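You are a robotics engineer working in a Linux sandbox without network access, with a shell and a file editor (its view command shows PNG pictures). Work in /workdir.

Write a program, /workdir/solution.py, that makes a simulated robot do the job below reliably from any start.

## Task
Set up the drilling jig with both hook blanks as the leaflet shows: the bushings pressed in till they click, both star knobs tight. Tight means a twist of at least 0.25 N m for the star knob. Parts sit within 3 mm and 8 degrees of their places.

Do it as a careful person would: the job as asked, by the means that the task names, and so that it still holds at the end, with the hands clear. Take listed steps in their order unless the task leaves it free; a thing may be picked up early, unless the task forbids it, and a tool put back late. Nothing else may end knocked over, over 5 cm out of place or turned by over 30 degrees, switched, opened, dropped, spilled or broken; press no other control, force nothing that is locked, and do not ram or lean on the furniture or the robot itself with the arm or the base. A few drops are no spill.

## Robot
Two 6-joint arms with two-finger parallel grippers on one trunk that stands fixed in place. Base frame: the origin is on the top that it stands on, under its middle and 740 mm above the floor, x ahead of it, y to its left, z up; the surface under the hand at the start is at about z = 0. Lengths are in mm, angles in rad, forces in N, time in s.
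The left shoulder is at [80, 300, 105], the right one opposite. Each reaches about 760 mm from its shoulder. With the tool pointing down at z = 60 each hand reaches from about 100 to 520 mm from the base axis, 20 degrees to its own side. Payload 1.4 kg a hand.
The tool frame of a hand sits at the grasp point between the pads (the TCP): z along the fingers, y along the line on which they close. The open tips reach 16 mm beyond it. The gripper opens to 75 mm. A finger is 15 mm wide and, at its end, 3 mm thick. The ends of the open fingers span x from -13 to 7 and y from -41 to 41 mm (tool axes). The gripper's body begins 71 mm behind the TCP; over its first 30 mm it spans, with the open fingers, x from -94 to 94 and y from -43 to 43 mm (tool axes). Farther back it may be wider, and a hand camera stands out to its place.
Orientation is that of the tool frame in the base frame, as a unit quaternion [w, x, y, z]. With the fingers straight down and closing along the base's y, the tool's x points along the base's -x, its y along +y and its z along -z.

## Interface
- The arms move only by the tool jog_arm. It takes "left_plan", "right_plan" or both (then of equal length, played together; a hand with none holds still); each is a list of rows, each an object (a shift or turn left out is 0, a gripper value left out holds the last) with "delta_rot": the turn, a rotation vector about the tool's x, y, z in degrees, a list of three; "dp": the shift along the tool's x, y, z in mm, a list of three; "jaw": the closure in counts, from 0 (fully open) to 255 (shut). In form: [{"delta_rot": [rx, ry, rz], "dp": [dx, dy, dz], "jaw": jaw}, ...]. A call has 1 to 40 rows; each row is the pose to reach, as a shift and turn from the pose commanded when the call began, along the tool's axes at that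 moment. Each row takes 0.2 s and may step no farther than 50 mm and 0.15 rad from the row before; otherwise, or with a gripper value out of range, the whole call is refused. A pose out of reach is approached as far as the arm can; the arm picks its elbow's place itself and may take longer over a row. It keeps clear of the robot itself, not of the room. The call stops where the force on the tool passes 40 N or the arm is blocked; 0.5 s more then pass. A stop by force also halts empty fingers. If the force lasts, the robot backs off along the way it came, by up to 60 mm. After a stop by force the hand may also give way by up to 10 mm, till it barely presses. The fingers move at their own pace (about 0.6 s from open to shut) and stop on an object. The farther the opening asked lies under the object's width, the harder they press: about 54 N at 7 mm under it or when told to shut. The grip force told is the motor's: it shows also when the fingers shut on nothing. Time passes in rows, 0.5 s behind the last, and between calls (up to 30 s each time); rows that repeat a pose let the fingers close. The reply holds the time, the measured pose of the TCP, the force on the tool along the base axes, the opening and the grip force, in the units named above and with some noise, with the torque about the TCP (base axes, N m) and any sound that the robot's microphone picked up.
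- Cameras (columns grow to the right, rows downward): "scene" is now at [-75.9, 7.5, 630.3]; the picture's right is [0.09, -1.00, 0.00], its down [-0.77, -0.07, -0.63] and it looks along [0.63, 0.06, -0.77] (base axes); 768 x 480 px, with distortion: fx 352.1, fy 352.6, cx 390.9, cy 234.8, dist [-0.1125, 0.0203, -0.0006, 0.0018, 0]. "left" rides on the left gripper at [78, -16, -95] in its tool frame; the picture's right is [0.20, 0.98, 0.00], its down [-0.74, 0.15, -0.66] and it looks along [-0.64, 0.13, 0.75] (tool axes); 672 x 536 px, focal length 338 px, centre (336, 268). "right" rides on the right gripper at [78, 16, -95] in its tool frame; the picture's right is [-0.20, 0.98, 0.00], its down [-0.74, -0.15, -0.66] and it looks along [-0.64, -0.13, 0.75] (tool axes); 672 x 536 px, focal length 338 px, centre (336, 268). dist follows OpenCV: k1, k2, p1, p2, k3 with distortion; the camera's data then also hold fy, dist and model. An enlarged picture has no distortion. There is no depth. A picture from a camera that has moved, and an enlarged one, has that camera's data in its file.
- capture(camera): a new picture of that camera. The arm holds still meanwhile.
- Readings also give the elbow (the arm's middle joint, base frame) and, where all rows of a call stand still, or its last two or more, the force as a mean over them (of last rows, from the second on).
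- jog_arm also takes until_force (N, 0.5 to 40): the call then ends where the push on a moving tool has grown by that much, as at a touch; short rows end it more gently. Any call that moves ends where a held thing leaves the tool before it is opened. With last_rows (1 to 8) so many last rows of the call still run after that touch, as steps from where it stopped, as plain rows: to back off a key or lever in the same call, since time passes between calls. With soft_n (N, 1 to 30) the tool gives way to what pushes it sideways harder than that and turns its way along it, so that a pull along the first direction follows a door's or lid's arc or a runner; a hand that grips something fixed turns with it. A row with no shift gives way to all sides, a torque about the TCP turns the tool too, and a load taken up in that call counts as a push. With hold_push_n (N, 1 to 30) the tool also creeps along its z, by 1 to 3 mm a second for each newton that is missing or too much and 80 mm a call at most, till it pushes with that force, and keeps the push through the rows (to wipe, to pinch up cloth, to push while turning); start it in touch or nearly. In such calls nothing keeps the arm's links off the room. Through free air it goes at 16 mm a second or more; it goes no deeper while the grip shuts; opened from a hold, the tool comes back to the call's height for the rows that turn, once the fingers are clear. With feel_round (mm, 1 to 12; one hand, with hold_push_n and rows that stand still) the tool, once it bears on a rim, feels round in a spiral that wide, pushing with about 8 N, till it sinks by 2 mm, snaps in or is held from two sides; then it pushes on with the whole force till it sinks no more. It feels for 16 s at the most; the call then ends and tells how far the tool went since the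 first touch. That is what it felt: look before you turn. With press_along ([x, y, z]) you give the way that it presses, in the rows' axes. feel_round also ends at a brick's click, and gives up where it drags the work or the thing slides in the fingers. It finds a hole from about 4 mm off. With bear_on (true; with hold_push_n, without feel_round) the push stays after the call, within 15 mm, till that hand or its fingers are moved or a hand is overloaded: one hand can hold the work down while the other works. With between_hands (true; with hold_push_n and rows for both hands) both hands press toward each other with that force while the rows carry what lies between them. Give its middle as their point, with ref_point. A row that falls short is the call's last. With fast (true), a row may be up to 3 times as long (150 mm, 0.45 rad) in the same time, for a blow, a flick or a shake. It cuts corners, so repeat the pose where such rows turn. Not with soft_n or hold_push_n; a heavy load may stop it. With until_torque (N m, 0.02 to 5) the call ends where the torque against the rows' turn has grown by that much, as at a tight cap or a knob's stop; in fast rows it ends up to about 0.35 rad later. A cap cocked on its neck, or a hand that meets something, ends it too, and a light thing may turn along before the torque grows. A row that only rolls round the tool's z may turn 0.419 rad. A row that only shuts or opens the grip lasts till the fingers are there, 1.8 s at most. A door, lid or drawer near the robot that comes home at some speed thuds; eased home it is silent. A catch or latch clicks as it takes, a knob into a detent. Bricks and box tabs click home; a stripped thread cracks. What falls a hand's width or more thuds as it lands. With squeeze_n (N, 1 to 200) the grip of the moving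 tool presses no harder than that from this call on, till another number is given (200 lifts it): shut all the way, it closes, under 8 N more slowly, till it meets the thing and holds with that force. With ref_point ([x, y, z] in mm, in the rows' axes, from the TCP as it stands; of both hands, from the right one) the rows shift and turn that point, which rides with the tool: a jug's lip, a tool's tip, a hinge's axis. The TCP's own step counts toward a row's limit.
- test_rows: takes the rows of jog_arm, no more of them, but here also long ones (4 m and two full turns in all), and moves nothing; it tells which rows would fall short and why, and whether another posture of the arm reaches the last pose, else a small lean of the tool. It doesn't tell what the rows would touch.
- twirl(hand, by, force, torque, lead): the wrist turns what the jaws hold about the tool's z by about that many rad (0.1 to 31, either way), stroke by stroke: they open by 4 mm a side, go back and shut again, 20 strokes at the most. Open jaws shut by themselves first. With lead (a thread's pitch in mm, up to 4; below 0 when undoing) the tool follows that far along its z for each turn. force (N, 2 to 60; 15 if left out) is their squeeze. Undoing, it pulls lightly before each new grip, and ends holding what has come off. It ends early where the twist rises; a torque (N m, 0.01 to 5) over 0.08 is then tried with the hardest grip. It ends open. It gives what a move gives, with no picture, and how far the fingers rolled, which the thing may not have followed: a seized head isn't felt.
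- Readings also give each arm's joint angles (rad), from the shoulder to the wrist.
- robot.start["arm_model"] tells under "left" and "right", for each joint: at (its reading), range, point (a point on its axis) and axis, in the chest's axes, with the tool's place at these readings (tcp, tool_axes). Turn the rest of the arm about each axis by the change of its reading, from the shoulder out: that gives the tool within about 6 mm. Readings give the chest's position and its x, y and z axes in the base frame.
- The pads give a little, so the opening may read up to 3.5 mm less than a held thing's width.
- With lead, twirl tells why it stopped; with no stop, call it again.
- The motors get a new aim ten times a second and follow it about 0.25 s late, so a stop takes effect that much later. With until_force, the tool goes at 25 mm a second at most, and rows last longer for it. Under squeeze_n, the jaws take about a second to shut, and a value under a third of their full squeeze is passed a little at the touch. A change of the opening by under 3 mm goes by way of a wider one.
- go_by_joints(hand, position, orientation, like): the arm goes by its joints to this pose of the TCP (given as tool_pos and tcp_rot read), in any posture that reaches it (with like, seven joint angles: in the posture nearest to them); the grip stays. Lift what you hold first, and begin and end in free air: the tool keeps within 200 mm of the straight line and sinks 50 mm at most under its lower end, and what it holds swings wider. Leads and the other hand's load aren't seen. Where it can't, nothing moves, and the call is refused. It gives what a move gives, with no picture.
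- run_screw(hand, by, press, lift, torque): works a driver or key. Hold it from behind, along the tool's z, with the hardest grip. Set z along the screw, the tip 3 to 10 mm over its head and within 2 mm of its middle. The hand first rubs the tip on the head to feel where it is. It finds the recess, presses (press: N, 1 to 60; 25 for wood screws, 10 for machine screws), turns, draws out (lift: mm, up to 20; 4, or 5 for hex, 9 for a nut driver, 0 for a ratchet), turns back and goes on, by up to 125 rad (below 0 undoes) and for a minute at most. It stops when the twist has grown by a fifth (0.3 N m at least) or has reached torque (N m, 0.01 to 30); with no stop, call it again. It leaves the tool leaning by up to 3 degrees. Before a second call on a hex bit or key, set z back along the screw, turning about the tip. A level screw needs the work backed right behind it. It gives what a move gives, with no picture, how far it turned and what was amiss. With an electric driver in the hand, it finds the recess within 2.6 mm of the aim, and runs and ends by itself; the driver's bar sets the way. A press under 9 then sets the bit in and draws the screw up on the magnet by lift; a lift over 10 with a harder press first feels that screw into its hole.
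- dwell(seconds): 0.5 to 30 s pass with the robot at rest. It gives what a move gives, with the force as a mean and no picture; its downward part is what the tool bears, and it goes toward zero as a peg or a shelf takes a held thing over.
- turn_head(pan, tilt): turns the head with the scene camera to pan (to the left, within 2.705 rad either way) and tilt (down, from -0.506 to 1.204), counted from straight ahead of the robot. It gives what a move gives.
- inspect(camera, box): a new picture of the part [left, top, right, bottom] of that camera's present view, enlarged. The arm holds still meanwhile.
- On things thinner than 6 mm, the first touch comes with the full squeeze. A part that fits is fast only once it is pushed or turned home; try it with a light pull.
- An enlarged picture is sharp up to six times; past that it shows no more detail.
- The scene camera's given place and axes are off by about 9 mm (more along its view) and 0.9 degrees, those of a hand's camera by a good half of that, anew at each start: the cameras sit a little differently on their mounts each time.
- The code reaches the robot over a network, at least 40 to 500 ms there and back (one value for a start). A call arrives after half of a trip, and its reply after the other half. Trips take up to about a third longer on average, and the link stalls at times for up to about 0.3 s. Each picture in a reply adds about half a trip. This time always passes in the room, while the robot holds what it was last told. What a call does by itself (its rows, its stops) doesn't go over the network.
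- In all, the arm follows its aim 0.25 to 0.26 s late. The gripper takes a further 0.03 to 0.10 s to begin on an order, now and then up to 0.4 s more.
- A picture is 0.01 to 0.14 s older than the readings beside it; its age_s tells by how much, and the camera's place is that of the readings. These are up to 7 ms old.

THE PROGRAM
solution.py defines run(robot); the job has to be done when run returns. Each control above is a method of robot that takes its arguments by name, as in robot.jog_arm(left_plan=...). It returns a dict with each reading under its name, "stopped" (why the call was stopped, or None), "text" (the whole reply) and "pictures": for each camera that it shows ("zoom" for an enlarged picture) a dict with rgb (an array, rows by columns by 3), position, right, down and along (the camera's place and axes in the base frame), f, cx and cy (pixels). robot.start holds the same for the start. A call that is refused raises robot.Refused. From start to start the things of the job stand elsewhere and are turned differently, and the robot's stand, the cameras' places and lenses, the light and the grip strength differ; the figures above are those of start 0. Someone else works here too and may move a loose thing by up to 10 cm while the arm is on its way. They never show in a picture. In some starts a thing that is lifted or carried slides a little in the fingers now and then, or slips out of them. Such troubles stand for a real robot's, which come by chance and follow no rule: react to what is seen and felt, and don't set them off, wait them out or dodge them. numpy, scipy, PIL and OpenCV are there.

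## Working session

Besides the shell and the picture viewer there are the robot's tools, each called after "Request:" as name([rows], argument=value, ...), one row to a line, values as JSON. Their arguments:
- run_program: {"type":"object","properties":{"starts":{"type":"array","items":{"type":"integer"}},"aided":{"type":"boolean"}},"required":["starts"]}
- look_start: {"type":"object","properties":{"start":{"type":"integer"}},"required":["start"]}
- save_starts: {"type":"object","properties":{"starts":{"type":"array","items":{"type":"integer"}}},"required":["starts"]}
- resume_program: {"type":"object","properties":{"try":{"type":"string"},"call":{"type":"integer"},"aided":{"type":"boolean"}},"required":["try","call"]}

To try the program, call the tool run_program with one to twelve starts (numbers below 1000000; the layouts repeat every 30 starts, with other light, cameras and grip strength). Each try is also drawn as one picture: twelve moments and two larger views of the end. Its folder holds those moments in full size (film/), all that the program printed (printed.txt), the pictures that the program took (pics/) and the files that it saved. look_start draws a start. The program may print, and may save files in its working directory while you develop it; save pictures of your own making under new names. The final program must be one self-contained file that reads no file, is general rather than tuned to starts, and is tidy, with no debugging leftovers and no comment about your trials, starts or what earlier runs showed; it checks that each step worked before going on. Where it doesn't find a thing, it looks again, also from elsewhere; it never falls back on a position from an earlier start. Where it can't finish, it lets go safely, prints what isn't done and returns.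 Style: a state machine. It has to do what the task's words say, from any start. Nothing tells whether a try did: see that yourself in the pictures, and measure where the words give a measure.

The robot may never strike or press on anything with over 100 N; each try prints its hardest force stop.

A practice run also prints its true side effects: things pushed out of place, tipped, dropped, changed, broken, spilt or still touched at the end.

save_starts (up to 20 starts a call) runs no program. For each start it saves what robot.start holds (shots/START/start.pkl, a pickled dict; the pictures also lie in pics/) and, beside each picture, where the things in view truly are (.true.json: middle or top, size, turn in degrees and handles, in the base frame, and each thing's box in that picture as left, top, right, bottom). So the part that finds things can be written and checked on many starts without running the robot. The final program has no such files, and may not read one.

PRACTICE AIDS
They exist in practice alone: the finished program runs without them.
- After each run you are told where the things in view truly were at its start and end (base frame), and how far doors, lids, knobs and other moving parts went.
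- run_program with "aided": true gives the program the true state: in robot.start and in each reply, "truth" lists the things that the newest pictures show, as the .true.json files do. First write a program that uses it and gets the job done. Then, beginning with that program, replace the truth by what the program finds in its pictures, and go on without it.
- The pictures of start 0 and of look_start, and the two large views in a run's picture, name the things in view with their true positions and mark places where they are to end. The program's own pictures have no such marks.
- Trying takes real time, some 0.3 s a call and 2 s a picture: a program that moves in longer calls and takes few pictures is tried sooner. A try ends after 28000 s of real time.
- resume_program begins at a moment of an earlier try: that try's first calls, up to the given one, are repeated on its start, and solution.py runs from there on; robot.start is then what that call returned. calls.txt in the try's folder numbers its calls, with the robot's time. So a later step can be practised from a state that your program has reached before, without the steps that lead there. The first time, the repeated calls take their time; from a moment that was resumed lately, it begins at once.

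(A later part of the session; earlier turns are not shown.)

Request:
run_program(starts=[1,2,9,16,18,14,3,5,7,11,13,19], aided=true)

```text
start 1: the program ran to its end; ended at 32 s after 22 calls; force stops 0; side effects: none; picture: runs/012_start1/film.png
truly, at the start (base frame, mm): red nest plate middle [358.0, 248.0, 23.0], turned 0.0 degrees; guide bar middle [358.0, -132.0, 24.0], turned 0.0 degrees; hook blank middle [404.0, 429.0, 10.0], turned 66.0 degrees; hook blank middle [444.0, 322.0, 21.0], turned 16.0 degrees; drill bushing middle [215.0, -322.0, 9.0], turned -46.0 degrees; star knob middle [195.0, -126.0, 13.0], turned -27.0 degrees; drill bushing middle [475.0, -324.0, 9.0], turned 14.0 degrees; star knob middle [210.0, -49.0, 16.0], turned -69.0 degrees; jig base middle [373.0, 48.0, 41.0], turned -90.0 degrees; jig build board middle [358.0, 48.0, 11.0], turned -90.0 degrees; drilling jig leaflet middle [623.0, 36.0, 133.0], turned -90.0 degrees
truly, at the end (base frame, mm): red nest plate middle [358.0, 248.0, 23.0], turned 0.0 degrees; guide bar middle [358.0, -132.0, 24.0], turned 0.0 degrees; hook blank middle [404.0, 429.0, 10.0], turned 66.0 degrees; hook blank middle [444.0, 322.0, 21.0], turned 16.0 degrees; drill bushing middle [215.0, -322.0, 9.0], turned -46.0 degrees; star knob middle [195.0, -126.0, 13.0], turned -27.0 degrees; drill bushing middle [475.0, -324.0, 9.0], turned 14.0 degrees; star knob middle [210.0, -49.0, 16.0], turned -69.0 degrees; jig base middle [373.0, 48.0, 41.0], turned -90.0 degrees; drilling jig leaflet middle [623.0, 36.0, 133.0], turned -90.0 degrees; jig build board middle [358.0, 48.0, 11.0], turned -90.0 degrees
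 [-113.91  103.9   151.34] F [0.4, 0.3, -0.2] Tz 0.02 w 75.1 0.0  
      fit3 011_left.png board sup 0.79 n749 [-0.17 -0.61  0.14] [-0.18  0.03 -0.1 ] 0.1s
    #11 t18.6 jog_a l n14  tool [ 73.49 249.06 279.28] F [-1.4, -0.3, -1.7] Tz 0.0 w 75.1 0.1  
    #12 t21.6 jog_a r n11  tool [-140.81 -172.74  148.3 ] F [-1.2, -1.6, -2.2] Tz 0.02 w 75.1 0.0  
      fit4 014_right.png finger 1 sup 0.92 n280 [-1.18  0.57  0.82] [ 0.07 -0.12 -0.61] 0.1s
      fit5 015_right.png board sup 0.76 n619 [-4.71 -0.4  -0.05] [0.69 1.17 1.87] 0.2s
    #15 t25.8 jog_a r n11  tool [-140.51 -170.25  150.39] F [0.1, -1.7, 0.0] Tz -0.01 w 75.1 0.1  
      fit6 017_right.png board sup 0.77 n689 [0.15 1.06 0.61] [-0.01 -0.16  0.16] 0.1s
    #17 t30.2 jog_a r n15  tool [  72.86 -352.07  279.72] F [-1.9, 0.3, -2.3] Tz -0.02 w 75.1 0.0  
== [1] call 17 t30 SURVEY  
Traceback (most recent call last):
  File "solution.py", line 1530, in run
    job.run(state)
    ~~~~~~~^^^^^^^
  File "solution.py", line 1273, in run
    state = getattr(self, state.name.lower())()
  File "solution.py", line 1572, in choose
    planner = Planner(self.world, self.arms, part, seat)
  File "solution.py", line 1080, in __init__
    costs, self.puts = self.holds(shift(z=seat.let_go) @ world.seat_pose(seat), seat.entry + 6 - seat.let_go)
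                                                         ~~~~~~~~~~~~~~~^^^^^^
  File "solution.py", line 755, in seat_pose
    return self.host(seat).pose @ seat.place
           ^^^^^^^^^^^^^^^^^^^^
AttributeError: 'NoneType' object has no attribute 'pose'
Traceback (most recent call last):
  File "solution.py", line 1530, in run
    job.run(state)
    ~~~~~~~^^^^^^^
  File "solution.py", line 1273, in run
    state = getattr(self, state.name.lower())()
  File "solution.py", line 1572, in choose
    planner = Planner(self.world, self.arms, part, seat)
  File "solution.py", line 1080, in __init__
    costs, self.puts = self.holds(shift(z=seat.let_go) @ world.seat_pose(seat), seat.entry + 6 - seat.let_go)
                                                         ~~~~~~~~~~~~~~~^^^^^^
  File "solution.py", line 755, in seat_pose
    return self.host(seat).pose @ seat.place
           ^^^^^^^^^^^^^^^^^^^^
AttributeError: 'NoneType' object has no attribute 'pose'

left errors [ 2.52 -2.55 -1.  ] [ 0.23 -0.68  0.15 -0.04  0.   -0.13  1.71  0.1 ] mount [ 83.46 -17.18 -94.06]
right errors [ 3.32 -0.72 -0.1 ] [-0.39 -0.44 -0.05 -0.1  -0.01 -0.19  0.65  1.89] mount [ 76.92  15.28 -94.16]

start 2: the program ran to its end; ended at 31 s after 22 calls; force stops 0; side effects: none; picture: runs/012_start2/film.png
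truly, at the start (base frame, mm): red nest plate middle [258.0, 98.0, 23.0], turned 0.0 degrees; guide bar middle [258.0, -282.0, 24.0], turned 0.0 degrees; hook blank middle [217.0, 269.0, 10.0], turned -8.0 degrees; hook blank middle [380.0, -13.0, 21.0], turned -125.0 degrees; drill bushing middle [367.0, -133.0, 20.0], turned 62.0 degrees; star knob middle [215.0, -476.0, 19.0], turned 3.0 degrees; drill bushing middle [164.0, -232.0, 20.0], turned 177.0 degrees; star knob middle [322.0, -465.0, 13.0], turned 59.0 degrees; drilling jig leaflet middle [528.0, -102.0, 133.0], turned -90.0 degrees; jig base middle [273.0, -102.0, 41.0], turned -90.0 degrees; jig build board middle [258.0, -102.0, 11.0], turned -90.0 degrees
truly, at the end (base frame, mm): red nest plate middle [258.0, 98.0, 23.0], turned 0.0 degrees; guide bar middle [258.0, -282.0, 24.0], turned 0.0 degrees; hook blank middle [217.0, 269.0, 10.0], turned -8.0 degrees; hook blank middle [380.0, -13.0, 21.0], turned -125.0 degrees; drill bushing middle [367.0, -133.0, 20.0], turned 62.0 degrees; star knob middle [215.0, -476.0, 19.0], turned 3.0 degrees; drill bushing middle [164.0, -232.0, 20.0], turned 177.0 degrees; star knob middle [322.0, -465.0, 13.0], turned 59.0 degrees; drilling jig leaflet middle [528.0, -102.0, 133.0], turned -90.0 degrees; jig base middle [273.0, -102.0, 41.0], turned -90.0 degrees; jig build board middle [258.0, -102.0, 11.0], turned -90.0 degrees
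 [-77.47 177.65 148.94] F [-0.8, 2.4, -1.1] Tz 0.05 w 75.0 0.1  
      fit3 011_left.png board sup 0.74 n635 [-0.58 -1.13  0.36] [-0.13 -0.04 -0.28] 0.1s
    #11 t18.1 jog_a l n16  tool [169.6  400.42 280.13] F [1.9, -0.3, 2.3] Tz 0.03 w 75.0 0.1  
    #12 t20.9 jog_a r n10  tool [-21.63 -39.53 149.2 ] F [-0.1, -1.0, -0.7] Tz 0.05 w 75.0 0.1  
      fit4 014_right.png finger 1 sup 0.95 n266 [ 0.83  1.33 -6.1 ] [ 0.02 -0.01 -0.35] 0.1s
      fit5 015_right.png board sup 0.80 n835 [ 6.16 -7.45 -0.15] [ 1.44  0.23 -0.53] 0.2s
    #15 t24.8 jog_a r n11  tool [-22.23 -38.4  149.99] F [0.1, -0.9, -0.8] Tz -0.02 w 75.0 0.0  
      fit6 017_right.png board sup 0.95 n700 [-1.24  0.67  0.4 ] [ 0.12 -0.28  0.25] 0.1s
    #17 t29.0 jog_a r n15  tool [ 175.31 -199.45  274.68] F [1.3, -0.1, 0.2] Tz -0.01 w 75.0 0.0  
== [1] call 17 t29 SURVEY  
Traceback (most recent call last):
  File "solution.py", line 1530, in run
    job.run(state)
    ~~~~~~~^^^^^^^
  File "solution.py", line 1273, in run
    state = getattr(self, state.name.lower())()
  File "solution.py", line 1572, in choose
    planner = Planner(self.world, self.arms, part, seat)
  File "solution.py", line 1080, in __init__
    costs, self.puts = self.holds(shift(z=seat.let_go) @ world.seat_pose(seat), seat.entry + 6 - seat.let_go)
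                                                         ~~~~~~~~~~~~~~~^^^^^^
  File "solution.py", line 755, in seat_pose
    return self.host(seat).pose @ seat.place
           ^^^^^^^^^^^^^^^^^^^^
AttributeError: 'NoneType' object has no attribute 'pose'
Traceback (most recent call last):
  File "solution.py", line 1530, in run
    job.run(state)
    ~~~~~~~^^^^^^^
  File "solution.py", line 1273, in run
    state = getattr(self, state.name.lower())()
  File "solution.py", line 1572, in choose
    planner = Planner(self.world, self.arms, part, seat)
  File "solution.py", line 1080, in __init__
    costs, self.puts = self.holds(shift(z=seat.let_go) @ world.seat_pose(seat), seat.entry + 6 - seat.let_go)
                                                         ~~~~~~~~~~~~~~~^^^^^^
  File "solution.py", line 755, in seat_pose
    return self.host(seat).pose @ seat.place
           ^^^^^^^^^^^^^^^^^^^^
AttributeError: 'NoneType' object has no attribute 'pose'

left errors [-7.86  6.86 -4.01] [-0.02 -1.21  0.47 -0.15  0.02  0.15  2.06 -0.73] mount [ 70.59 -11.66 -83.59]
right errors [-2.61 11.02 -1.11] [-0.48 -0.54  0.01 -0.12  0.03  1.05  0.46 -0.41] mount [  78.91   14.78 -101.11]

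start 9: the program ran to its end; ended at 26 s after 22 calls; force stops 0; side effects: none; picture: runs/012_start9/film.png
truly, at the start (base frame, mm): red nest plate middle [358.0, 198.0, 23.0], turned 0.0 degrees; guide bar middle [358.0, -182.0, 24.0], turned 0.0 degrees; hook blank middle [196.0, 52.0, 15.0], turned 16.0 degrees; hook blank middle [389.0, 319.0, 21.0], turned -86.0 degrees; drill bushing middle [513.0, 0.0, 12.0], turned -141.0 degrees; star knob middle [450.0, -388.0, 13.0], turned -42.0 degrees; drill bushing middle [237.0, -139.0, 20.0], turned 0.0 degrees; star knob middle [226.0, -377.0, 20.0], turned 178.0 degrees; jig base middle [373.0, -2.0, 41.0], turned -90.0 degrees; jig build board middle [358.0, -2.0, 11.0], turned -90.0 degrees; drilling jig leaflet middle [620.0, -9.0, 133.0], turned -91.0 degrees
truly, at the end (base frame, mm): red nest plate middle [358.0, 198.0, 23.0], turned 0.0 degrees; guide bar middle [358.0, -182.0, 24.0], turned 0.0 degrees; hook blank middle [196.0, 52.0, 15.0], turned 16.0 degrees; hook blank middle [389.0, 319.0, 21.0], turned -86.0 degrees; drill bushing middle [513.0, 0.0, 12.0], turned -141.0 degrees; star knob middle [450.0, -388.0, 13.0], turned -42.0 degrees; drill bushing middle [237.0, -139.0, 20.0], turned 0.0 degrees; star knob middle [226.0, -377.0, 20.0], turned 178.0 degrees; drilling jig leaflet middle [620.0, -9.0, 133.0], turned -91.0 degrees; jig base middle [373.0, -2.0, 41.0], turned -90.0 degrees; jig build board middle [358.0, -2.0, 11.0], turned -90.0 degrees
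8.27  135.39  148.92] F [-0.2, 0.8, -0.5] Tz 0.05 w 75.0 0.1  
      fit3 011_left.png board sup 0.68 n697 [ 0.08 -1.01  1.45] [-0.45 -0.28 -0.03] 0.1s
    #11 t16.1 jog_a l n15  tool [ 77.61 295.85 275.9 ] F [-1.5, 0.8, -1.0] Tz 0.01 w 75.0 0.1  
    #12 t18.7 jog_a r n10  tool [-112.05 -127.13  150.  ] F [-0.5, -0.3, 0.4] Tz 0.06 w 75.0 0.1  
      fit4 014_right.png finger 1 sup 0.95 n285 [-6.75  4.7   6.49] [-0.35 -0.27  0.61] 0.1s
      fit5 015_right.png board sup 0.80 n650 [12.5   5.71  0.19] [0.87 0.55 0.49] 0.1s
    #15 t22.0 jog_a r n11  tool [-114.54 -126.42  149.89] F [-2.3, -1.6, -1.8] Tz -0.02 w 75.0 0.0  
      fit6 017_right.png board sup 0.75 n702 [0.09 0.33 0.96] [-0.1  -0.17  0.13] 0.1s
    #17 t25.8 jog_a r n15  tool [  73.52 -298.01  277.09] F [-1.2, 0.0, -2.0] Tz -0.04 w 75.0 0.0  
== [1] call 17 t26 SURVEY  
Traceback (most recent call last):
  File "solution.py", line 1530, in run
    job.run(state)
    ~~~~~~~^^^^^^^
  File "solution.py", line 1273, in run
    state = getattr(self, state.name.lower())()
  File "solution.py", line 1572, in choose
    planner = Planner(self.world, self.arms, part, seat)
  File "solution.py", line 1080, in __init__
    costs, self.puts = self.holds(shift(z=seat.let_go) @ world.seat_pose(seat), seat.entry + 6 - seat.let_go)
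                                                         ~~~~~~~~~~~~~~~^^^^^^
  File "solution.py", line 755, in seat_pose
    return self.host(seat).pose @ seat.place
           ^^^^^^^^^^^^^^^^^^^^
AttributeError: 'NoneType' object has no attribute 'pose'
Traceback (most recent call last):
  File "solution.py", line 1530, in run
    job.run(state)
    ~~~~~~~^^^^^^^
  File "solution.py", line 1273, in run
    state = getattr(self, state.name.lower())()
  File "solution.py", line 1572, in choose
    planner = Planner(self.world, self.arms, part, seat)
  File "solution.py", line 1080, in __init__
    costs, self.puts = self.holds(shift(z=seat.let_go) @ world.seat_pose(seat), seat.entry + 6 - seat.let_go)
                                                         ~~~~~~~~~~~~~~~^^^^^^
  File "solution.py", line 755, in seat_pose
    return self.host(seat).pose @ seat.place
           ^^^^^^^^^^^^^^^^^^^^
AttributeError: 'NoneType' object has no attribute 'pose'

left errors [-5.22  0.9  -2.84] [ 0.71 -0.93 -0.15 -0.01  0.06  1.29 -2.89  1.44] mount [ 82.36 -14.2  -93.48]
right errors [-11.87  -5.12  -0.67] [-0.51 -0.43 -0.04 -0.09  0.    0.22  0.27  0.5 ] mount [ 71.8   10.71 -88.42]

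start 16: the program ran to its end; ended at 31 s after 22 calls; force stops 0; side effects: none; picture: runs/012_start16/film.png
truly, at the start (base frame, mm): red nest plate middle [358.0, 148.0, 23.0], turned 0.0 degrees; guide bar middle [358.0, -232.0, 24.0], turned 0.0 degrees; hook blank middle [511.0, 285.0, 20.0], turned 100.0 degrees; hook blank middle [378.0, 335.0, 10.0], turned 43.0 degrees; drill bushing middle [290.0, -306.0, 20.0], turned -131.0 degrees; star knob middle [505.0, -411.0, 13.0], turned -166.0 degrees; drill bushing middle [519.0, -102.0, 9.0], turned 54.0 degrees; star knob middle [242.0, -176.0, 24.0], turned 65.0 degrees; jig base middle [373.0, -52.0, 41.0], turned -90.0 degrees; jig build board middle [358.0, -52.0, 11.0], turned -90.0 degrees; drilling jig leaflet middle [625.0, -68.0, 133.0], turned -89.0 degrees
truly, at the end (base frame, mm): red nest plate middle [358.0, 148.0, 23.0], turned 0.0 degrees; guide bar middle [358.0, -232.0, 24.0], turned 0.0 degrees; hook blank middle [511.0, 285.0, 20.0], turned 100.0 degrees; hook blank middle [378.0, 335.0, 10.0], turned 43.0 degrees; drill bushing middle [290.0, -306.0, 20.0], turned -131.0 degrees; star knob middle [505.0, -411.0, 13.0], turned -166.0 degrees; drill bushing middle [519.0, -102.0, 9.0], turned 54.0 degrees; star knob middle [242.0, -176.0, 24.0], turned 65.0 degrees; drilling jig leaflet middle [625.0, -68.0, 133.0], turned -89.0 degrees; jig base middle [373.0, -52.0, 41.0], turned -90.0 degrees; jig build board middle [358.0, -52.0, 11.0], turned -90.0 degrees
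1  173.23  149.52] F [1.0, -0.7, 1.1] Tz 0.02 w 75.0 0.0  
      fit3 011_left.png board sup 0.73 n575 [-0.91 -2.15  0.3 ] [-0.31 -0.13 -0.24] 0.0s
    #11 t18.1 jog_a l n14  tool [ 75.55 349.26 269.06] F [2.0, 0.2, 2.6] Tz -0.02 w 75.0 0.1  
    #12 t20.9 jog_a r n10  tool [-114.88 -102.54  150.7 ] F [-1.2, -1.1, 0.2] Tz 0.03 w 75.0 0.0  
      fit4 014_right.png finger 1 sup 0.91 n271 [-2.67  1.58 -3.44] [-0.1  -0.59  0.06] 0.1s
      fit5 015_right.png board sup 0.74 n802 [ -1.42 -17.67   0.39] [-3.66  6.11  1.07] 0.2s
    #15 t24.9 jog_a r n11  tool [-118.98 -103.32  148.71] F [1.5, 0.5, 0.8] Tz -0.04 w 75.0 0.1  
      fit6 017_right.png board sup 0.73 n699 [ 1.06 -0.17 -0.06] [-0.4  -0.07  0.07] 0.1s
    #17 t29.0 jog_a r n14  tool [  59.71 -249.39  303.89] F [2.3, 1.3, 1.7] Tz 0.0 w 75.0 0.1  
== [1] call 17 t29 SURVEY  
Traceback (most recent call last):
  File "solution.py", line 1530, in run
    job.run(state)
    ~~~~~~~^^^^^^^
  File "solution.py", line 1273, in run
    state = getattr(self, state.name.lower())()
  File "solution.py", line 1572, in choose
    planner = Planner(self.world, self.arms, part, seat)
  File "solution.py", line 1080, in __init__
    costs, self.puts = self.holds(shift(z=seat.let_go) @ world.seat_pose(seat), seat.entry + 6 - seat.let_go)
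                                                         ~~~~~~~~~~~~~~~^^^^^^
  File "solution.py", line 755, in seat_pose
    return self.host(seat).pose @ seat.place
           ^^^^^^^^^^^^^^^^^^^^
AttributeError: 'NoneType' object has no attribute 'pose'
Traceback (most recent call last):
  File "solution.py", line 1530, in run
    job.run(state)
    ~~~~~~~^^^^^^^
  File "solution.py", line 1273, in run
    state = getattr(self, state.name.lower())()
  File "solution.py", line 1572, in choose
    planner = Planner(self.world, self.arms, part, seat)
  File "solution.py", line 1080, in __init__
    costs, self.puts = self.holds(shift(z=seat.let_go) @ world.seat_pose(seat), seat.entry + 6 - seat.let_go)
                                                         ~~~~~~~~~~~~~~~^^^^^^
  File "solution.py", line 755, in seat_pose
    return self.host(seat).pose @ seat.place
           ^^^^^^^^^^^^^^^^^^^^
AttributeError: 'NoneType' object has no attribute 'pose'

left errors [12.89 -1.   -3.26] [ 0.39 -0.81  0.48 -0.13  0.08  2.21  2.51 -0.92] mount [  88.36  -17.27 -101.29]
right errors [-19.62   0.83  -1.24] [ 0.2  -0.57  0.4  -0.21 -0.19 -6.18 -0.03  1.53] mount [ 75.22  14.49 -98.39]

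start 18: the program ran to its end; ended at 28 s after 22 calls; force stops 0; side effects: none; picture: runs/012_start18/film.png
truly, at the start (base frame, mm): red nest plate middle [258.0, 148.0, 23.0], turned 0.0 degrees; guide bar middle [258.0, -232.0, 24.0], turned 0.0 degrees; hook blank middle [374.0, 301.0, 18.0], turned -101.0 degrees; hook blank middle [294.0, 273.0, 21.0], turned -139.0 degrees; drill bushing middle [332.0, -402.0, 10.0], turned 10.0 degrees; star knob middle [160.0, -315.0, 24.0], turned -130.0 degrees; drill bushing middle [367.0, -424.0, 9.0], turned -99.0 degrees; star knob middle [271.0, -372.0, 24.0], turned -136.0 degrees; drilling jig leaflet middle [513.0, 30.0, 133.0], turned -89.0 degrees; jig base middle [273.0, -52.0, 41.0], turned -90.0 degrees; jig build board middle [258.0, -52.0, 11.0], turned -90.0 degrees
truly, at the end (base frame, mm): red nest plate middle [258.0, 148.0, 23.0], turned 0.0 degrees; guide bar middle [258.0, -232.0, 24.0], turned 0.0 degrees; hook blank middle [374.0, 301.0, 18.0], turned -101.0 degrees; hook blank middle [294.0, 273.0, 21.0], turned -139.0 degrees; drill bushing middle [332.0, -402.0, 10.0], turned 10.0 degrees; star knob middle [160.0, -315.0, 24.0], turned -130.0 degrees; drill bushing middle [367.0, -424.0, 9.0], turned -99.0 degrees; star knob middle [271.0, -372.0, 24.0], turned -136.0 degrees; drilling jig leaflet middle [513.0, 30.0, 133.0], turned -89.0 degrees; jig base middle [273.0, -52.0, 41.0], turned -90.0 degrees; jig build board middle [258.0, -52.0, 11.0], turned -90.0 degrees
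 [-67.8  134.   150.22] F [0.1, 2.6, -0.5] Tz 0.06 w 75.0 0.0  
      fit3 011_left.png board sup 0.80 n737 [-0.99 -0.86  0.27] [-0.19 -0.18 -0.32] 0.1s
    #11 t16.8 jog_a l n15  tool [174.1  349.84 272.57] F [-1.3, 1.1, -2.4] Tz -0.06 w 75.0 0.2  
    #12 t19.7 jog_a r n11  tool [-43.67 -74.2  147.1 ] F [0.4, 0.1, -1.1] Tz 0.01 w 75.0 0.1  
      fit4 014_right.png finger 1 sup 0.89 n296 [-5.8  -2.33  2.46] [ 0.44  0.22 -0.43] 0.1s
      fit5 015_right.png board sup 0.80 n782 [  2.11 -10.64  -1.03] [ 0.44 -1.14 -1.37] 0.2s
    #15 t23.2 jog_a r n11  tool [-45.42 -76.72 150.05] F [-1.1, -1.9, -2.4] Tz -0.04 w 75.0 0.0  
      fit6 017_right.png board sup 0.81 n728 [-0.    0.13  0.37] [ 0.26 -0.17 -0.06] 0.0s
    #17 t27.1 jog_a r n15  tool [ 177.46 -246.38  275.56] F [0.9, -0.1, 2.0] Tz -0.03 w 75.0 0.1  
== [1] call 17 t27 SURVEY  
Traceback (most recent call last):
  File "solution.py", line 1530, in run
    job.run(state)
    ~~~~~~~^^^^^^^
  File "solution.py", line 1273, in run
    state = getattr(self, state.name.lower())()
  File "solution.py", line 1572, in choose
    planner = Planner(self.world, self.arms, part, seat)
  File "solution.py", line 1080, in __init__
    costs, self.puts = self.holds(shift(z=seat.let_go) @ world.seat_pose(seat), seat.entry + 6 - seat.let_go)
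                                                         ~~~~~~~~~~~~~~~^^^^^^
  File "solution.py", line 755, in seat_pose
    return self.host(seat).pose @ seat.place
           ^^^^^^^^^^^^^^^^^^^^
AttributeError: 'NoneType' object has no attribute 'pose'
Traceback (most recent call last):
  File "solution.py", line 1530, in run
    job.run(state)
    ~~~~~~~^^^^^^^
  File "solution.py", line 1273, in run
    state = getattr(self, state.name.lower())()
  File "solution.py", line 1572, in choose
    planner = Planner(self.world, self.arms, part, seat)
  File "solution.py", line 1080, in __init__
    costs, self.puts = self.holds(shift(z=seat.let_go) @ world.seat_pose(seat), seat.entry + 6 - seat.let_go)
                                                         ~~~~~~~~~~~~~~~^^^^^^
  File "solution.py", line 755, in seat_pose
    return self.host(seat).pose @ seat.place
           ^^^^^^^^^^^^^^^^^^^^
AttributeError: 'NoneType' object has no attribute 'pose'

left errors [ 2.41 11.22 -3.22] [ 0.   -0.57  0.29 -0.16  0.05  1.47  1.01 -3.89] mount [ 85.32 -19.81 -98.7 ]
right errors [ 3.28 10.58  1.73] [-0.6  -0.2   0.3   0.06  0.02  0.84 -1.06 -1.11] mount [ 71.88  17.15 -92.5 ]

start 14: the program ran to its end; ended at 32 s after 22 calls; force stops 0; side effects: none; picture: runs/012_start14/film.png
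truly, at the start (base frame, mm): red nest plate middle [258.0, 98.0, 23.0], turned 0.0 degrees; guide bar middle [258.0, -282.0, 24.0], turned 0.0 degrees; hook blank middle [134.0, -41.0, 21.0], turned 92.0 degrees; hook blank middle [229.0, 231.0, 21.0], turned -172.0 degrees; drill bushing middle [279.0, -434.0, 20.0], turned -104.0 degrees; drill bushing middle [369.0, -124.0, 20.0], turned 80.0 degrees; star knob middle [248.0, -385.0, 24.0], turned 179.0 degrees; jig base middle [273.0, -102.0, 41.0], turned -90.0 degrees; jig build board middle [258.0, -102.0, 11.0], turned -90.0 degrees
truly, at the end (base frame, mm): red nest plate middle [258.0, 98.0, 23.0], turned 0.0 degrees; guide bar middle [258.0, -282.0, 24.0], turned 0.0 degrees; hook blank middle [134.0, -41.0, 21.0], turned 92.0 degrees; hook blank middle [229.0, 231.0, 21.0], turned -172.0 degrees; drill bushing middle [279.0, -434.0, 20.0], turned -104.0 degrees; star knob middle [121.0, -367.0, 21.0], turned 59.0 degrees; drill bushing middle [369.0, -124.0, 20.0], turned 80.0 degrees; star knob middle [248.0, -385.0, 24.0], turned 179.0 degrees; drilling jig leaflet middle [516.0, -139.0, 133.0], turned -94.0 degrees; jig base middle [273.0, -102.0, 41.0], turned -90.0 degrees; jig build board middle [258.0, -102.0, 11.0], turned -90.0 degrees
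tool [-75.52 191.4  149.18] F [-0.5, 1.8, -0.8] Tz 0.09 w 75.0 0.1  
      fit3 011_left.png board sup 0.75 n515 [-0.67 -0.35  0.01] [ 0.09 -0.35 -0.06] 0.1s
    #11 t19.6 jog_a l n17  tool [182.4  395.79 271.29] F [-0.2, -0.5, -1.7] Tz 0.01 w 75.0 0.1  
    #12 t22.4 jog_a r n10  tool [-10.7  -27.75 151.9 ] F [0.6, 0.9, 0.5] Tz 0.0 w 75.0 0.0  
      fit4 014_right.png finger 1 sup 0.90 n283 [ 6.26 -2.11  0.46] [ 0.35 -0.28  0.28] 0.1s
      fit5 015_right.png board sup 0.82 n844 [13.23  6.79 -1.37] [ 0.08 -1.59  1.64] 0.2s
    #15 t26.4 jog_a r n11  tool [-16.03 -27.48 149.9 ] F [-1.6, -1.5, -1.2] Tz -0.02 w 75.0 0.1  
      fit6 017_right.png board sup 0.90 n741 [0.18 1.27 0.32] [ 0.02 -0.43  0.21] 0.1s
    #17 t30.6 jog_a r n15  tool [ 175.58 -198.66  274.12] F [1.4, -0.5, 0.9] Tz -0.02 w 75.0 0.0  
== [1] call 17 t31 SURVEY  
Traceback (most recent call last):
  File "solution.py", line 1530, in run
    job.run(state)
    ~~~~~~~^^^^^^^
  File "solution.py", line 1273, in run
    state = getattr(self, state.name.lower())()
  File "solution.py", line 1572, in choose
    planner = Planner(self.world, self.arms, part, seat)
  File "solution.py", line 1080, in __init__
    costs, self.puts = self.holds(shift(z=seat.let_go) @ world.seat_pose(seat), seat.entry + 6 - seat.let_go)
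                                                         ~~~~~~~~~~~~~~~^^^^^^
  File "solution.py", line 755, in seat_pose
    return self.host(seat).pose @ seat.place
           ^^^^^^^^^^^^^^^^^^^^
AttributeError: 'NoneType' object has no attribute 'pose'
Traceback (most recent call last):
  File "solution.py", line 1530, in run
    job.run(state)
    ~~~~~~~^^^^^^^
  File "solution.py", line 1273, in run
    state = getattr(self, state.name.lower())()
  File "solution.py", line 1572, in choose
    planner = Planner(self.world, self.arms, part, seat)
  File "solution.py", line 1080, in __init__
    costs, self.puts = self.holds(shift(z=seat.let_go) @ world.seat_pose(seat), seat.entry + 6 - seat.let_go)
                                                         ~~~~~~~~~~~~~~~^^^^^^
  File "solution.py", line 755, in seat_pose
    return self.host(seat).pose @ seat.place
           ^^^^^^^^^^^^^^^^^^^^
AttributeError: 'NoneType' object has no attribute 'pose'

left errors [-6.67 -1.35  0.8 ] [ 0.38  0.13  0.13 -0.1   0.03  1.55 -0.6  -0.05] mount [  81.95  -15.37 -103.12]
right errors [-5.53 -7.49  0.18] [-0.35 -0.19 -0.09 -0.17  0.03  1.49 -1.42  1.65] mount [ 84.1   18.54 -94.59]

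start 3: the program ran to its end; ended at 38 s after 22 calls; force stops 0; side effects: none; picture: runs/012_start3/film.png
truly, at the start (base frame, mm): red nest plate middle [308.0, 198.0, 23.0], turned 0.0 degrees; guide bar middle [308.0, -182.0, 24.0], turned 0.0 degrees; hook blank middle [156.0, 192.0, 15.0], turned -87.0 degrees; hook blank middle [337.0, 305.0, 21.0], turned -77.0 degrees; drill bushing middle [143.0, -244.0, 9.0], turned -121.0 degrees; star knob middle [247.0, -253.0, 24.0], turned 150.0 degrees; drill bushing middle [424.0, 46.0, 20.0], turned -10.0 degrees; star knob middle [328.0, -335.0, 24.0], turned -132.0 degrees; drilling jig leaflet middle [572.0, -119.0, 133.0], turned -89.0 degrees; jig base middle [323.0, -2.0, 41.0], turned -90.0 degrees; jig build board middle [308.0, -2.0, 11.0], turned -90.0 degrees
truly, at the end (base frame, mm): red nest plate middle [308.0, 198.0, 23.0], turned 0.0 degrees; guide bar middle [308.0, -182.0, 24.0], turned 0.0 degrees; hook blank middle [156.0, 192.0, 15.0], turned -87.0 degrees; hook blank middle [337.0, 305.0, 21.0], turned -77.0 degrees; drill bushing middle [143.0, -244.0, 9.0], turned -121.0 degrees; star knob middle [247.0, -253.0, 24.0], turned 150.0 degrees; drill bushing middle [424.0, 46.0, 20.0], turned -10.0 degrees; star knob middle [328.0, -335.0, 24.0], turned -132.0 degrees; drilling jig leaflet middle [572.0, -119.0, 133.0], turned -89.0 degrees; jig base middle [323.0, -2.0, 41.0], turned -90.0 degrees; jig build board middle [308.0, -2.0, 11.0], turned -90.0 degrees
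tool [-86.71 113.51 150.09] F [-1.2, 1.8, -1.3] Tz 0.03 w 75.0 0.0  
      fit3 011_left.png board sup 0.81 n733 [-0.51 -0.44  1.32] [-0.09 -0.12 -0.19] 0.1s
    #11 t21.5 jog_a l n15  tool [124.74 298.85 280.81] F [2.5, 0.7, 1.2] Tz 0.0 w 75.0 0.0  
    #12 t24.7 jog_a r n11  tool [ -90.2  -126.25  149.1 ] F [-2.1, -0.4, -0.2] Tz 0.03 w 75.0 0.1  
      fit4 014_right.png finger 1 sup 0.94 n300 [-1.89  0.12  4.3 ] [ 0.34 -0.67  0.22] 0.1s
      fit5 015_right.png board sup 0.76 n821 [ -2.24 -16.59  -0.66] [ 0.67  3.1  -4.87] 0.2s
    #15 t29.5 jog_a r n10  tool [ -91.22 -123.41  149.71] F [2.6, 1.6, 1.0] Tz 0.0 w 75.0 0.0  
      fit6 017_right.png board sup 0.73 n718 [-0.34  0.83 -0.22] [0.02 0.11 0.04] 0.1s
    #17 t34.4 jog_a r n15  tool [ 122.15 -291.24  286.11] F [0.6, -0.4, 0.5] Tz 0.05 w 75.0 0.1  
== [1] call 17 t34 SURVEY  
Traceback (most recent call last):
  File "solution.py", line 1530, in run
    job.run(state)
    ~~~~~~~^^^^^^^
  File "solution.py", line 1273, in run
    state = getattr(self, state.name.lower())()
  File "solution.py", line 1572, in choose
    planner = Planner(self.world, self.arms, part, seat)
  File "solution.py", line 1080, in __init__
    costs, self.puts = self.holds(shift(z=seat.let_go) @ world.seat_pose(seat), seat.entry + 6 - seat.let_go)
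                                                         ~~~~~~~~~~~~~~~^^^^^^
  File "solution.py", line 755, in seat_pose
    return self.host(seat).pose @ seat.place
           ^^^^^^^^^^^^^^^^^^^^
AttributeError: 'NoneType' object has no attribute 'pose'
Traceback (most recent call last):
  File "solution.py", line 1530, in run
    job.run(state)
    ~~~~~~~^^^^^^^
  File "solution.py", line 1273, in run
    state = getattr(self, state.name.lower())()
  File "solution.py", line 1572, in choose
    planner = Planner(self.world, self.arms, part, seat)
  File "solution.py", line 1080, in __init__
    costs, self.puts = self.holds(shift(z=seat.let_go) @ world.seat_pose(seat), seat.entry + 6 - seat.let_go)
                                                         ~~~~~~~~~~~~~~~^^^^^^
  File "solution.py", line 755, in seat_pose
    return self.host(seat).pose @ seat.place
           ^^^^^^^^^^^^^^^^^^^^
AttributeError: 'NoneType' object has no attribute 'pose'

left errors [-2.49  9.52 -2.19] [ 0.07 -0.6  -0.32 -0.11  0.   -0.09 -1.28 -1.09] mount [ 72.76 -19.49 -97.44]
right errors [-2.81 15.17 -0.18] [-0.09 -0.72  1.42 -0.07 -0.04 -1.34  2.01 -3.43] mount [ 76.25  15.59 -90.66]

start 5: the program ran to its end; ended at 28 s after 22 calls; force stops 0; side effects: none; picture: runs/012_start5/film.png
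truly, at the start (base frame, mm): red nest plate middle [358.0, 148.0, 23.0], turned 0.0 degrees; guide bar middle [358.0, -232.0, 24.0], turned 0.0 degrees; hook blank middle [208.0, 246.0, 17.0], turned -155.0 degrees; hook blank middle [393.0, 237.0, 21.0], turned -96.0 degrees; drill bushing middle [262.0, -84.0, 20.0], turned -53.0 degrees; star knob middle [253.0, -304.0, 24.0], turned -144.0 degrees; drill bushing middle [516.0, -339.0, 9.0], turned -13.0 degrees; star knob middle [450.0, -293.0, 24.0], turned 175.0 degrees; jig base middle [373.0, -52.0, 41.0], turned -90.0 degrees; jig build board middle [358.0, -52.0, 11.0], turned -90.0 degrees; drilling jig leaflet middle [612.0, 8.0, 133.0], turned -87.0 degrees
truly, at the end (base frame, mm): red nest plate middle [358.0, 148.0, 23.0], turned 0.0 degrees; guide bar middle [358.0, -232.0, 24.0], turned 0.0 degrees; hook blank middle [208.0, 246.0, 17.0], turned -155.0 degrees; hook blank middle [393.0, 237.0, 21.0], turned -96.0 degrees; drill bushing middle [262.0, -84.0, 20.0], turned -53.0 degrees; star knob middle [253.0, -304.0, 24.0], turned -144.0 degrees; drill bushing middle [516.0, -339.0, 9.0], turned -13.0 degrees; star knob middle [450.0, -293.0, 24.0], turned 175.0 degrees; jig base middle [373.0, -52.0, 41.0], turned -90.0 degrees; jig build board middle [358.0, -52.0, 11.0], turned -90.0 degrees; drilling jig leaflet middle [612.0, 8.0, 133.0], turned -87.0 degrees
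 [-136.71  166.37  149.71] F [0.2, 0.3, 1.4] Tz 0.01 w 75.0 0.0  
      fit3 011_left.png board sup 0.75 n579 [-0.91 -1.25  0.32] [-0.16 -0.29 -0.24] 0.1s
    #11 t17.3 jog_a l n15  tool [ 69.45 350.72 281.24] F [1.5, -0.1, 2.4] Tz 0.01 w 75.0 0.0  
    #12 t20.0 jog_a r n10  tool [-113.16 -105.43  149.7 ] F [-2.8, -1.0, -1.4] Tz -0.02 w 75.0 0.1  
      fit4 014_right.png finger 1 sup 0.93 n293 [-3.07 -6.78  3.04] [-0.02 -0.26  0.62] 0.1s
      fit5 015_right.png board sup 0.78 n782 [-2.76 -3.2  -1.17] [ 1.1  -0.09 -3.73] 0.2s
    #15 t23.5 jog_a r n10  tool [-114.09 -104.8   148.82] F [-0.5, -1.5, 1.0] Tz -0.03 w 75.0 0.0  
      fit6 017_right.png board sup 0.76 n700 [-0.32  1.2   0.48] [-0.05 -0.12  0.12] 0.0s
    #17 t27.3 jog_a r n14  tool [  76.19 -245.53  276.88] F [1.7, 1.6, 1.8] Tz 0.02 w 75.0 0.2  
== [1] call 17 t27 SURVEY  
Traceback (most recent call last):
  File "solution.py", line 1530, in run
    job.run(state)
    ~~~~~~~^^^^^^^
  File "solution.py", line 1273, in run
    state = getattr(self, state.name.lower())()
  File "solution.py", line 1572, in choose
    planner = Planner(self.world, self.arms, part, seat)
  File "solution.py", line 1080, in __init__
    costs, self.puts = self.holds(shift(z=seat.let_go) @ world.seat_pose(seat), seat.entry + 6 - seat.let_go)
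                                                         ~~~~~~~~~~~~~~~^^^^^^
  File "solution.py", line 755, in seat_pose
    return self.host(seat).pose @ seat.place
           ^^^^^^^^^^^^^^^^^^^^
AttributeError: 'NoneType' object has no attribute 'pose'
Traceback (most recent call last):
  File "solution.py", line 1530, in run
    job.run(state)
    ~~~~~~~^^^^^^^
  File "solution.py", line 1273, in run
    state = getattr(self, state.name.lower())()
  File "solution.py", line 1572, in choose
    planner = Planner(self.world, self.arms, part, seat)
  File "solution.py", line 1080, in __init__
    costs, self.puts = self.holds(shift(z=seat.let_go) @ world.seat_pose(seat), seat.entry + 6 - seat.let_go)
                                                         ~~~~~~~~~~~~~~~^^^^^^
  File "solution.py", line 755, in seat_pose
    return self.host(seat).pose @ seat.place
           ^^^^^^^^^^^^^^^^^^^^
AttributeError: 'NoneType' object has no attribute 'pose'

left errors [-2.02  3.41 -1.98] [ 0.26 -1.07 -0.24 -0.23 -0.01 -0.1   1.33  0.88] mount [ 74.18 -12.8  -97.73]
right errors [7.16 5.04 0.37] [-0.35 -0.26  0.8  -0.11  0.01  0.76  0.34 -2.86] mount [ 74.98  22.78 -91.9 ]

start 7: the program ran to its end; ended at 34 s after 22 calls; force stops 0; side effects: none; picture: runs/012_start7/film.png
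truly, at the start (base frame, mm): red nest plate middle [308.0, 98.0, 23.0], turned 0.0 degrees; guide bar middle [308.0, -282.0, 24.0], turned 0.0 degrees; hook blank middle [350.0, 266.0, 10.0], turned 145.0 degrees; hook blank middle [441.0, 199.0, 21.0], turned -103.0 degrees; star knob middle [187.0, -189.0, 24.0], turned 127.0 degrees; drill bushing middle [430.0, -36.0, 20.0], turned -166.0 degrees; star knob middle [280.0, -378.0, 24.0], turned 156.0 degrees; drilling jig leaflet middle [569.0, -140.0, 133.0], turned -92.0 degrees; jig base middle [323.0, -102.0, 41.0], turned -90.0 degrees; jig build board middle [308.0, -102.0, 11.0], turned -90.0 degrees
truly, at the end (base frame, mm): red nest plate middle [308.0, 98.0, 23.0], turned 0.0 degrees; guide bar middle [308.0, -282.0, 24.0], turned 0.0 degrees; hook blank middle [350.0, 266.0, 10.0], turned 145.0 degrees; hook blank middle [441.0, 199.0, 21.0], turned -103.0 degrees; drill bushing middle [158.0, -425.0, 9.0], turned 138.0 degrees; star knob middle [187.0, -189.0, 24.0], turned 127.0 degrees; drill bushing middle [430.0, -36.0, 20.0], turned -166.0 degrees; star knob middle [280.0, -378.0, 24.0], turned 156.0 degrees; drilling jig leaflet middle [569.0, -140.0, 133.0], turned -92.0 degrees; jig base middle [323.0, -102.0, 41.0], turned -90.0 degrees; jig build board middle [308.0, -102.0, 11.0], turned -90.0 degrees
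[-122.18  206.99  148.75] F [0.4, 0.1, -1.1] Tz 0.01 w 74.9 0.1  
      fit3 011_left.png board sup 0.67 n480 [-0.9   0.53  0.74] [ 0.13 -0.23 -0.05] 0.0s
    #11 t19.7 jog_a l n16  tool [124.06 396.18 281.27] F [1.8, 0.0, 2.3] Tz -0.05 w 74.9 0.0  
    #12 t22.7 jog_a r n10  tool [-66.28 -57.02 152.  ] F [-2.5, -0.8, -1.4] Tz 0.03 w 74.9 0.1  
      fit4 014_right.png finger 1 sup 0.93 n296 [-3.63 -0.37  6.77] [ 0.02 -0.48  0.36] 0.1s
      fit5 015_right.png board sup 0.89 n844 [-12.71   1.97  -1.37] [-0.34 -0.6   3.57] 0.2s
    #15 t27.3 jog_a r n12  tool [-67.93 -54.14 149.51] F [-0.9, -0.5, -0.9] Tz -0.02 w 74.9 0.1  
      fit6 017_right.png board sup 0.83 n732 [0.85 2.74 0.96] [ 0.13 -0.07  0.43] 0.1s
    #17 t31.5 jog_a r n14  tool [ 122.39 -201.32  274.24] F [-0.1, 0.3, -2.1] Tz -0.02 w 74.9 0.1  
== [1] call 17 t32 SURVEY  
Traceback (most recent call last):
  File "solution.py", line 1530, in run
    job.run(state)
    ~~~~~~~^^^^^^^
  File "solution.py", line 1273, in run
    state = getattr(self, state.name.lower())()
  File "solution.py", line 1572, in choose
    planner = Planner(self.world, self.arms, part, seat)
  File "solution.py", line 1080, in __init__
    costs, self.puts = self.holds(shift(z=seat.let_go) @ world.seat_pose(seat), seat.entry + 6 - seat.let_go)
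                                                         ~~~~~~~~~~~~~~~^^^^^^
  File "solution.py", line 755, in seat_pose
    return self.host(seat).pose @ seat.place
           ^^^^^^^^^^^^^^^^^^^^
AttributeError: 'NoneType' object has no attribute 'pose'
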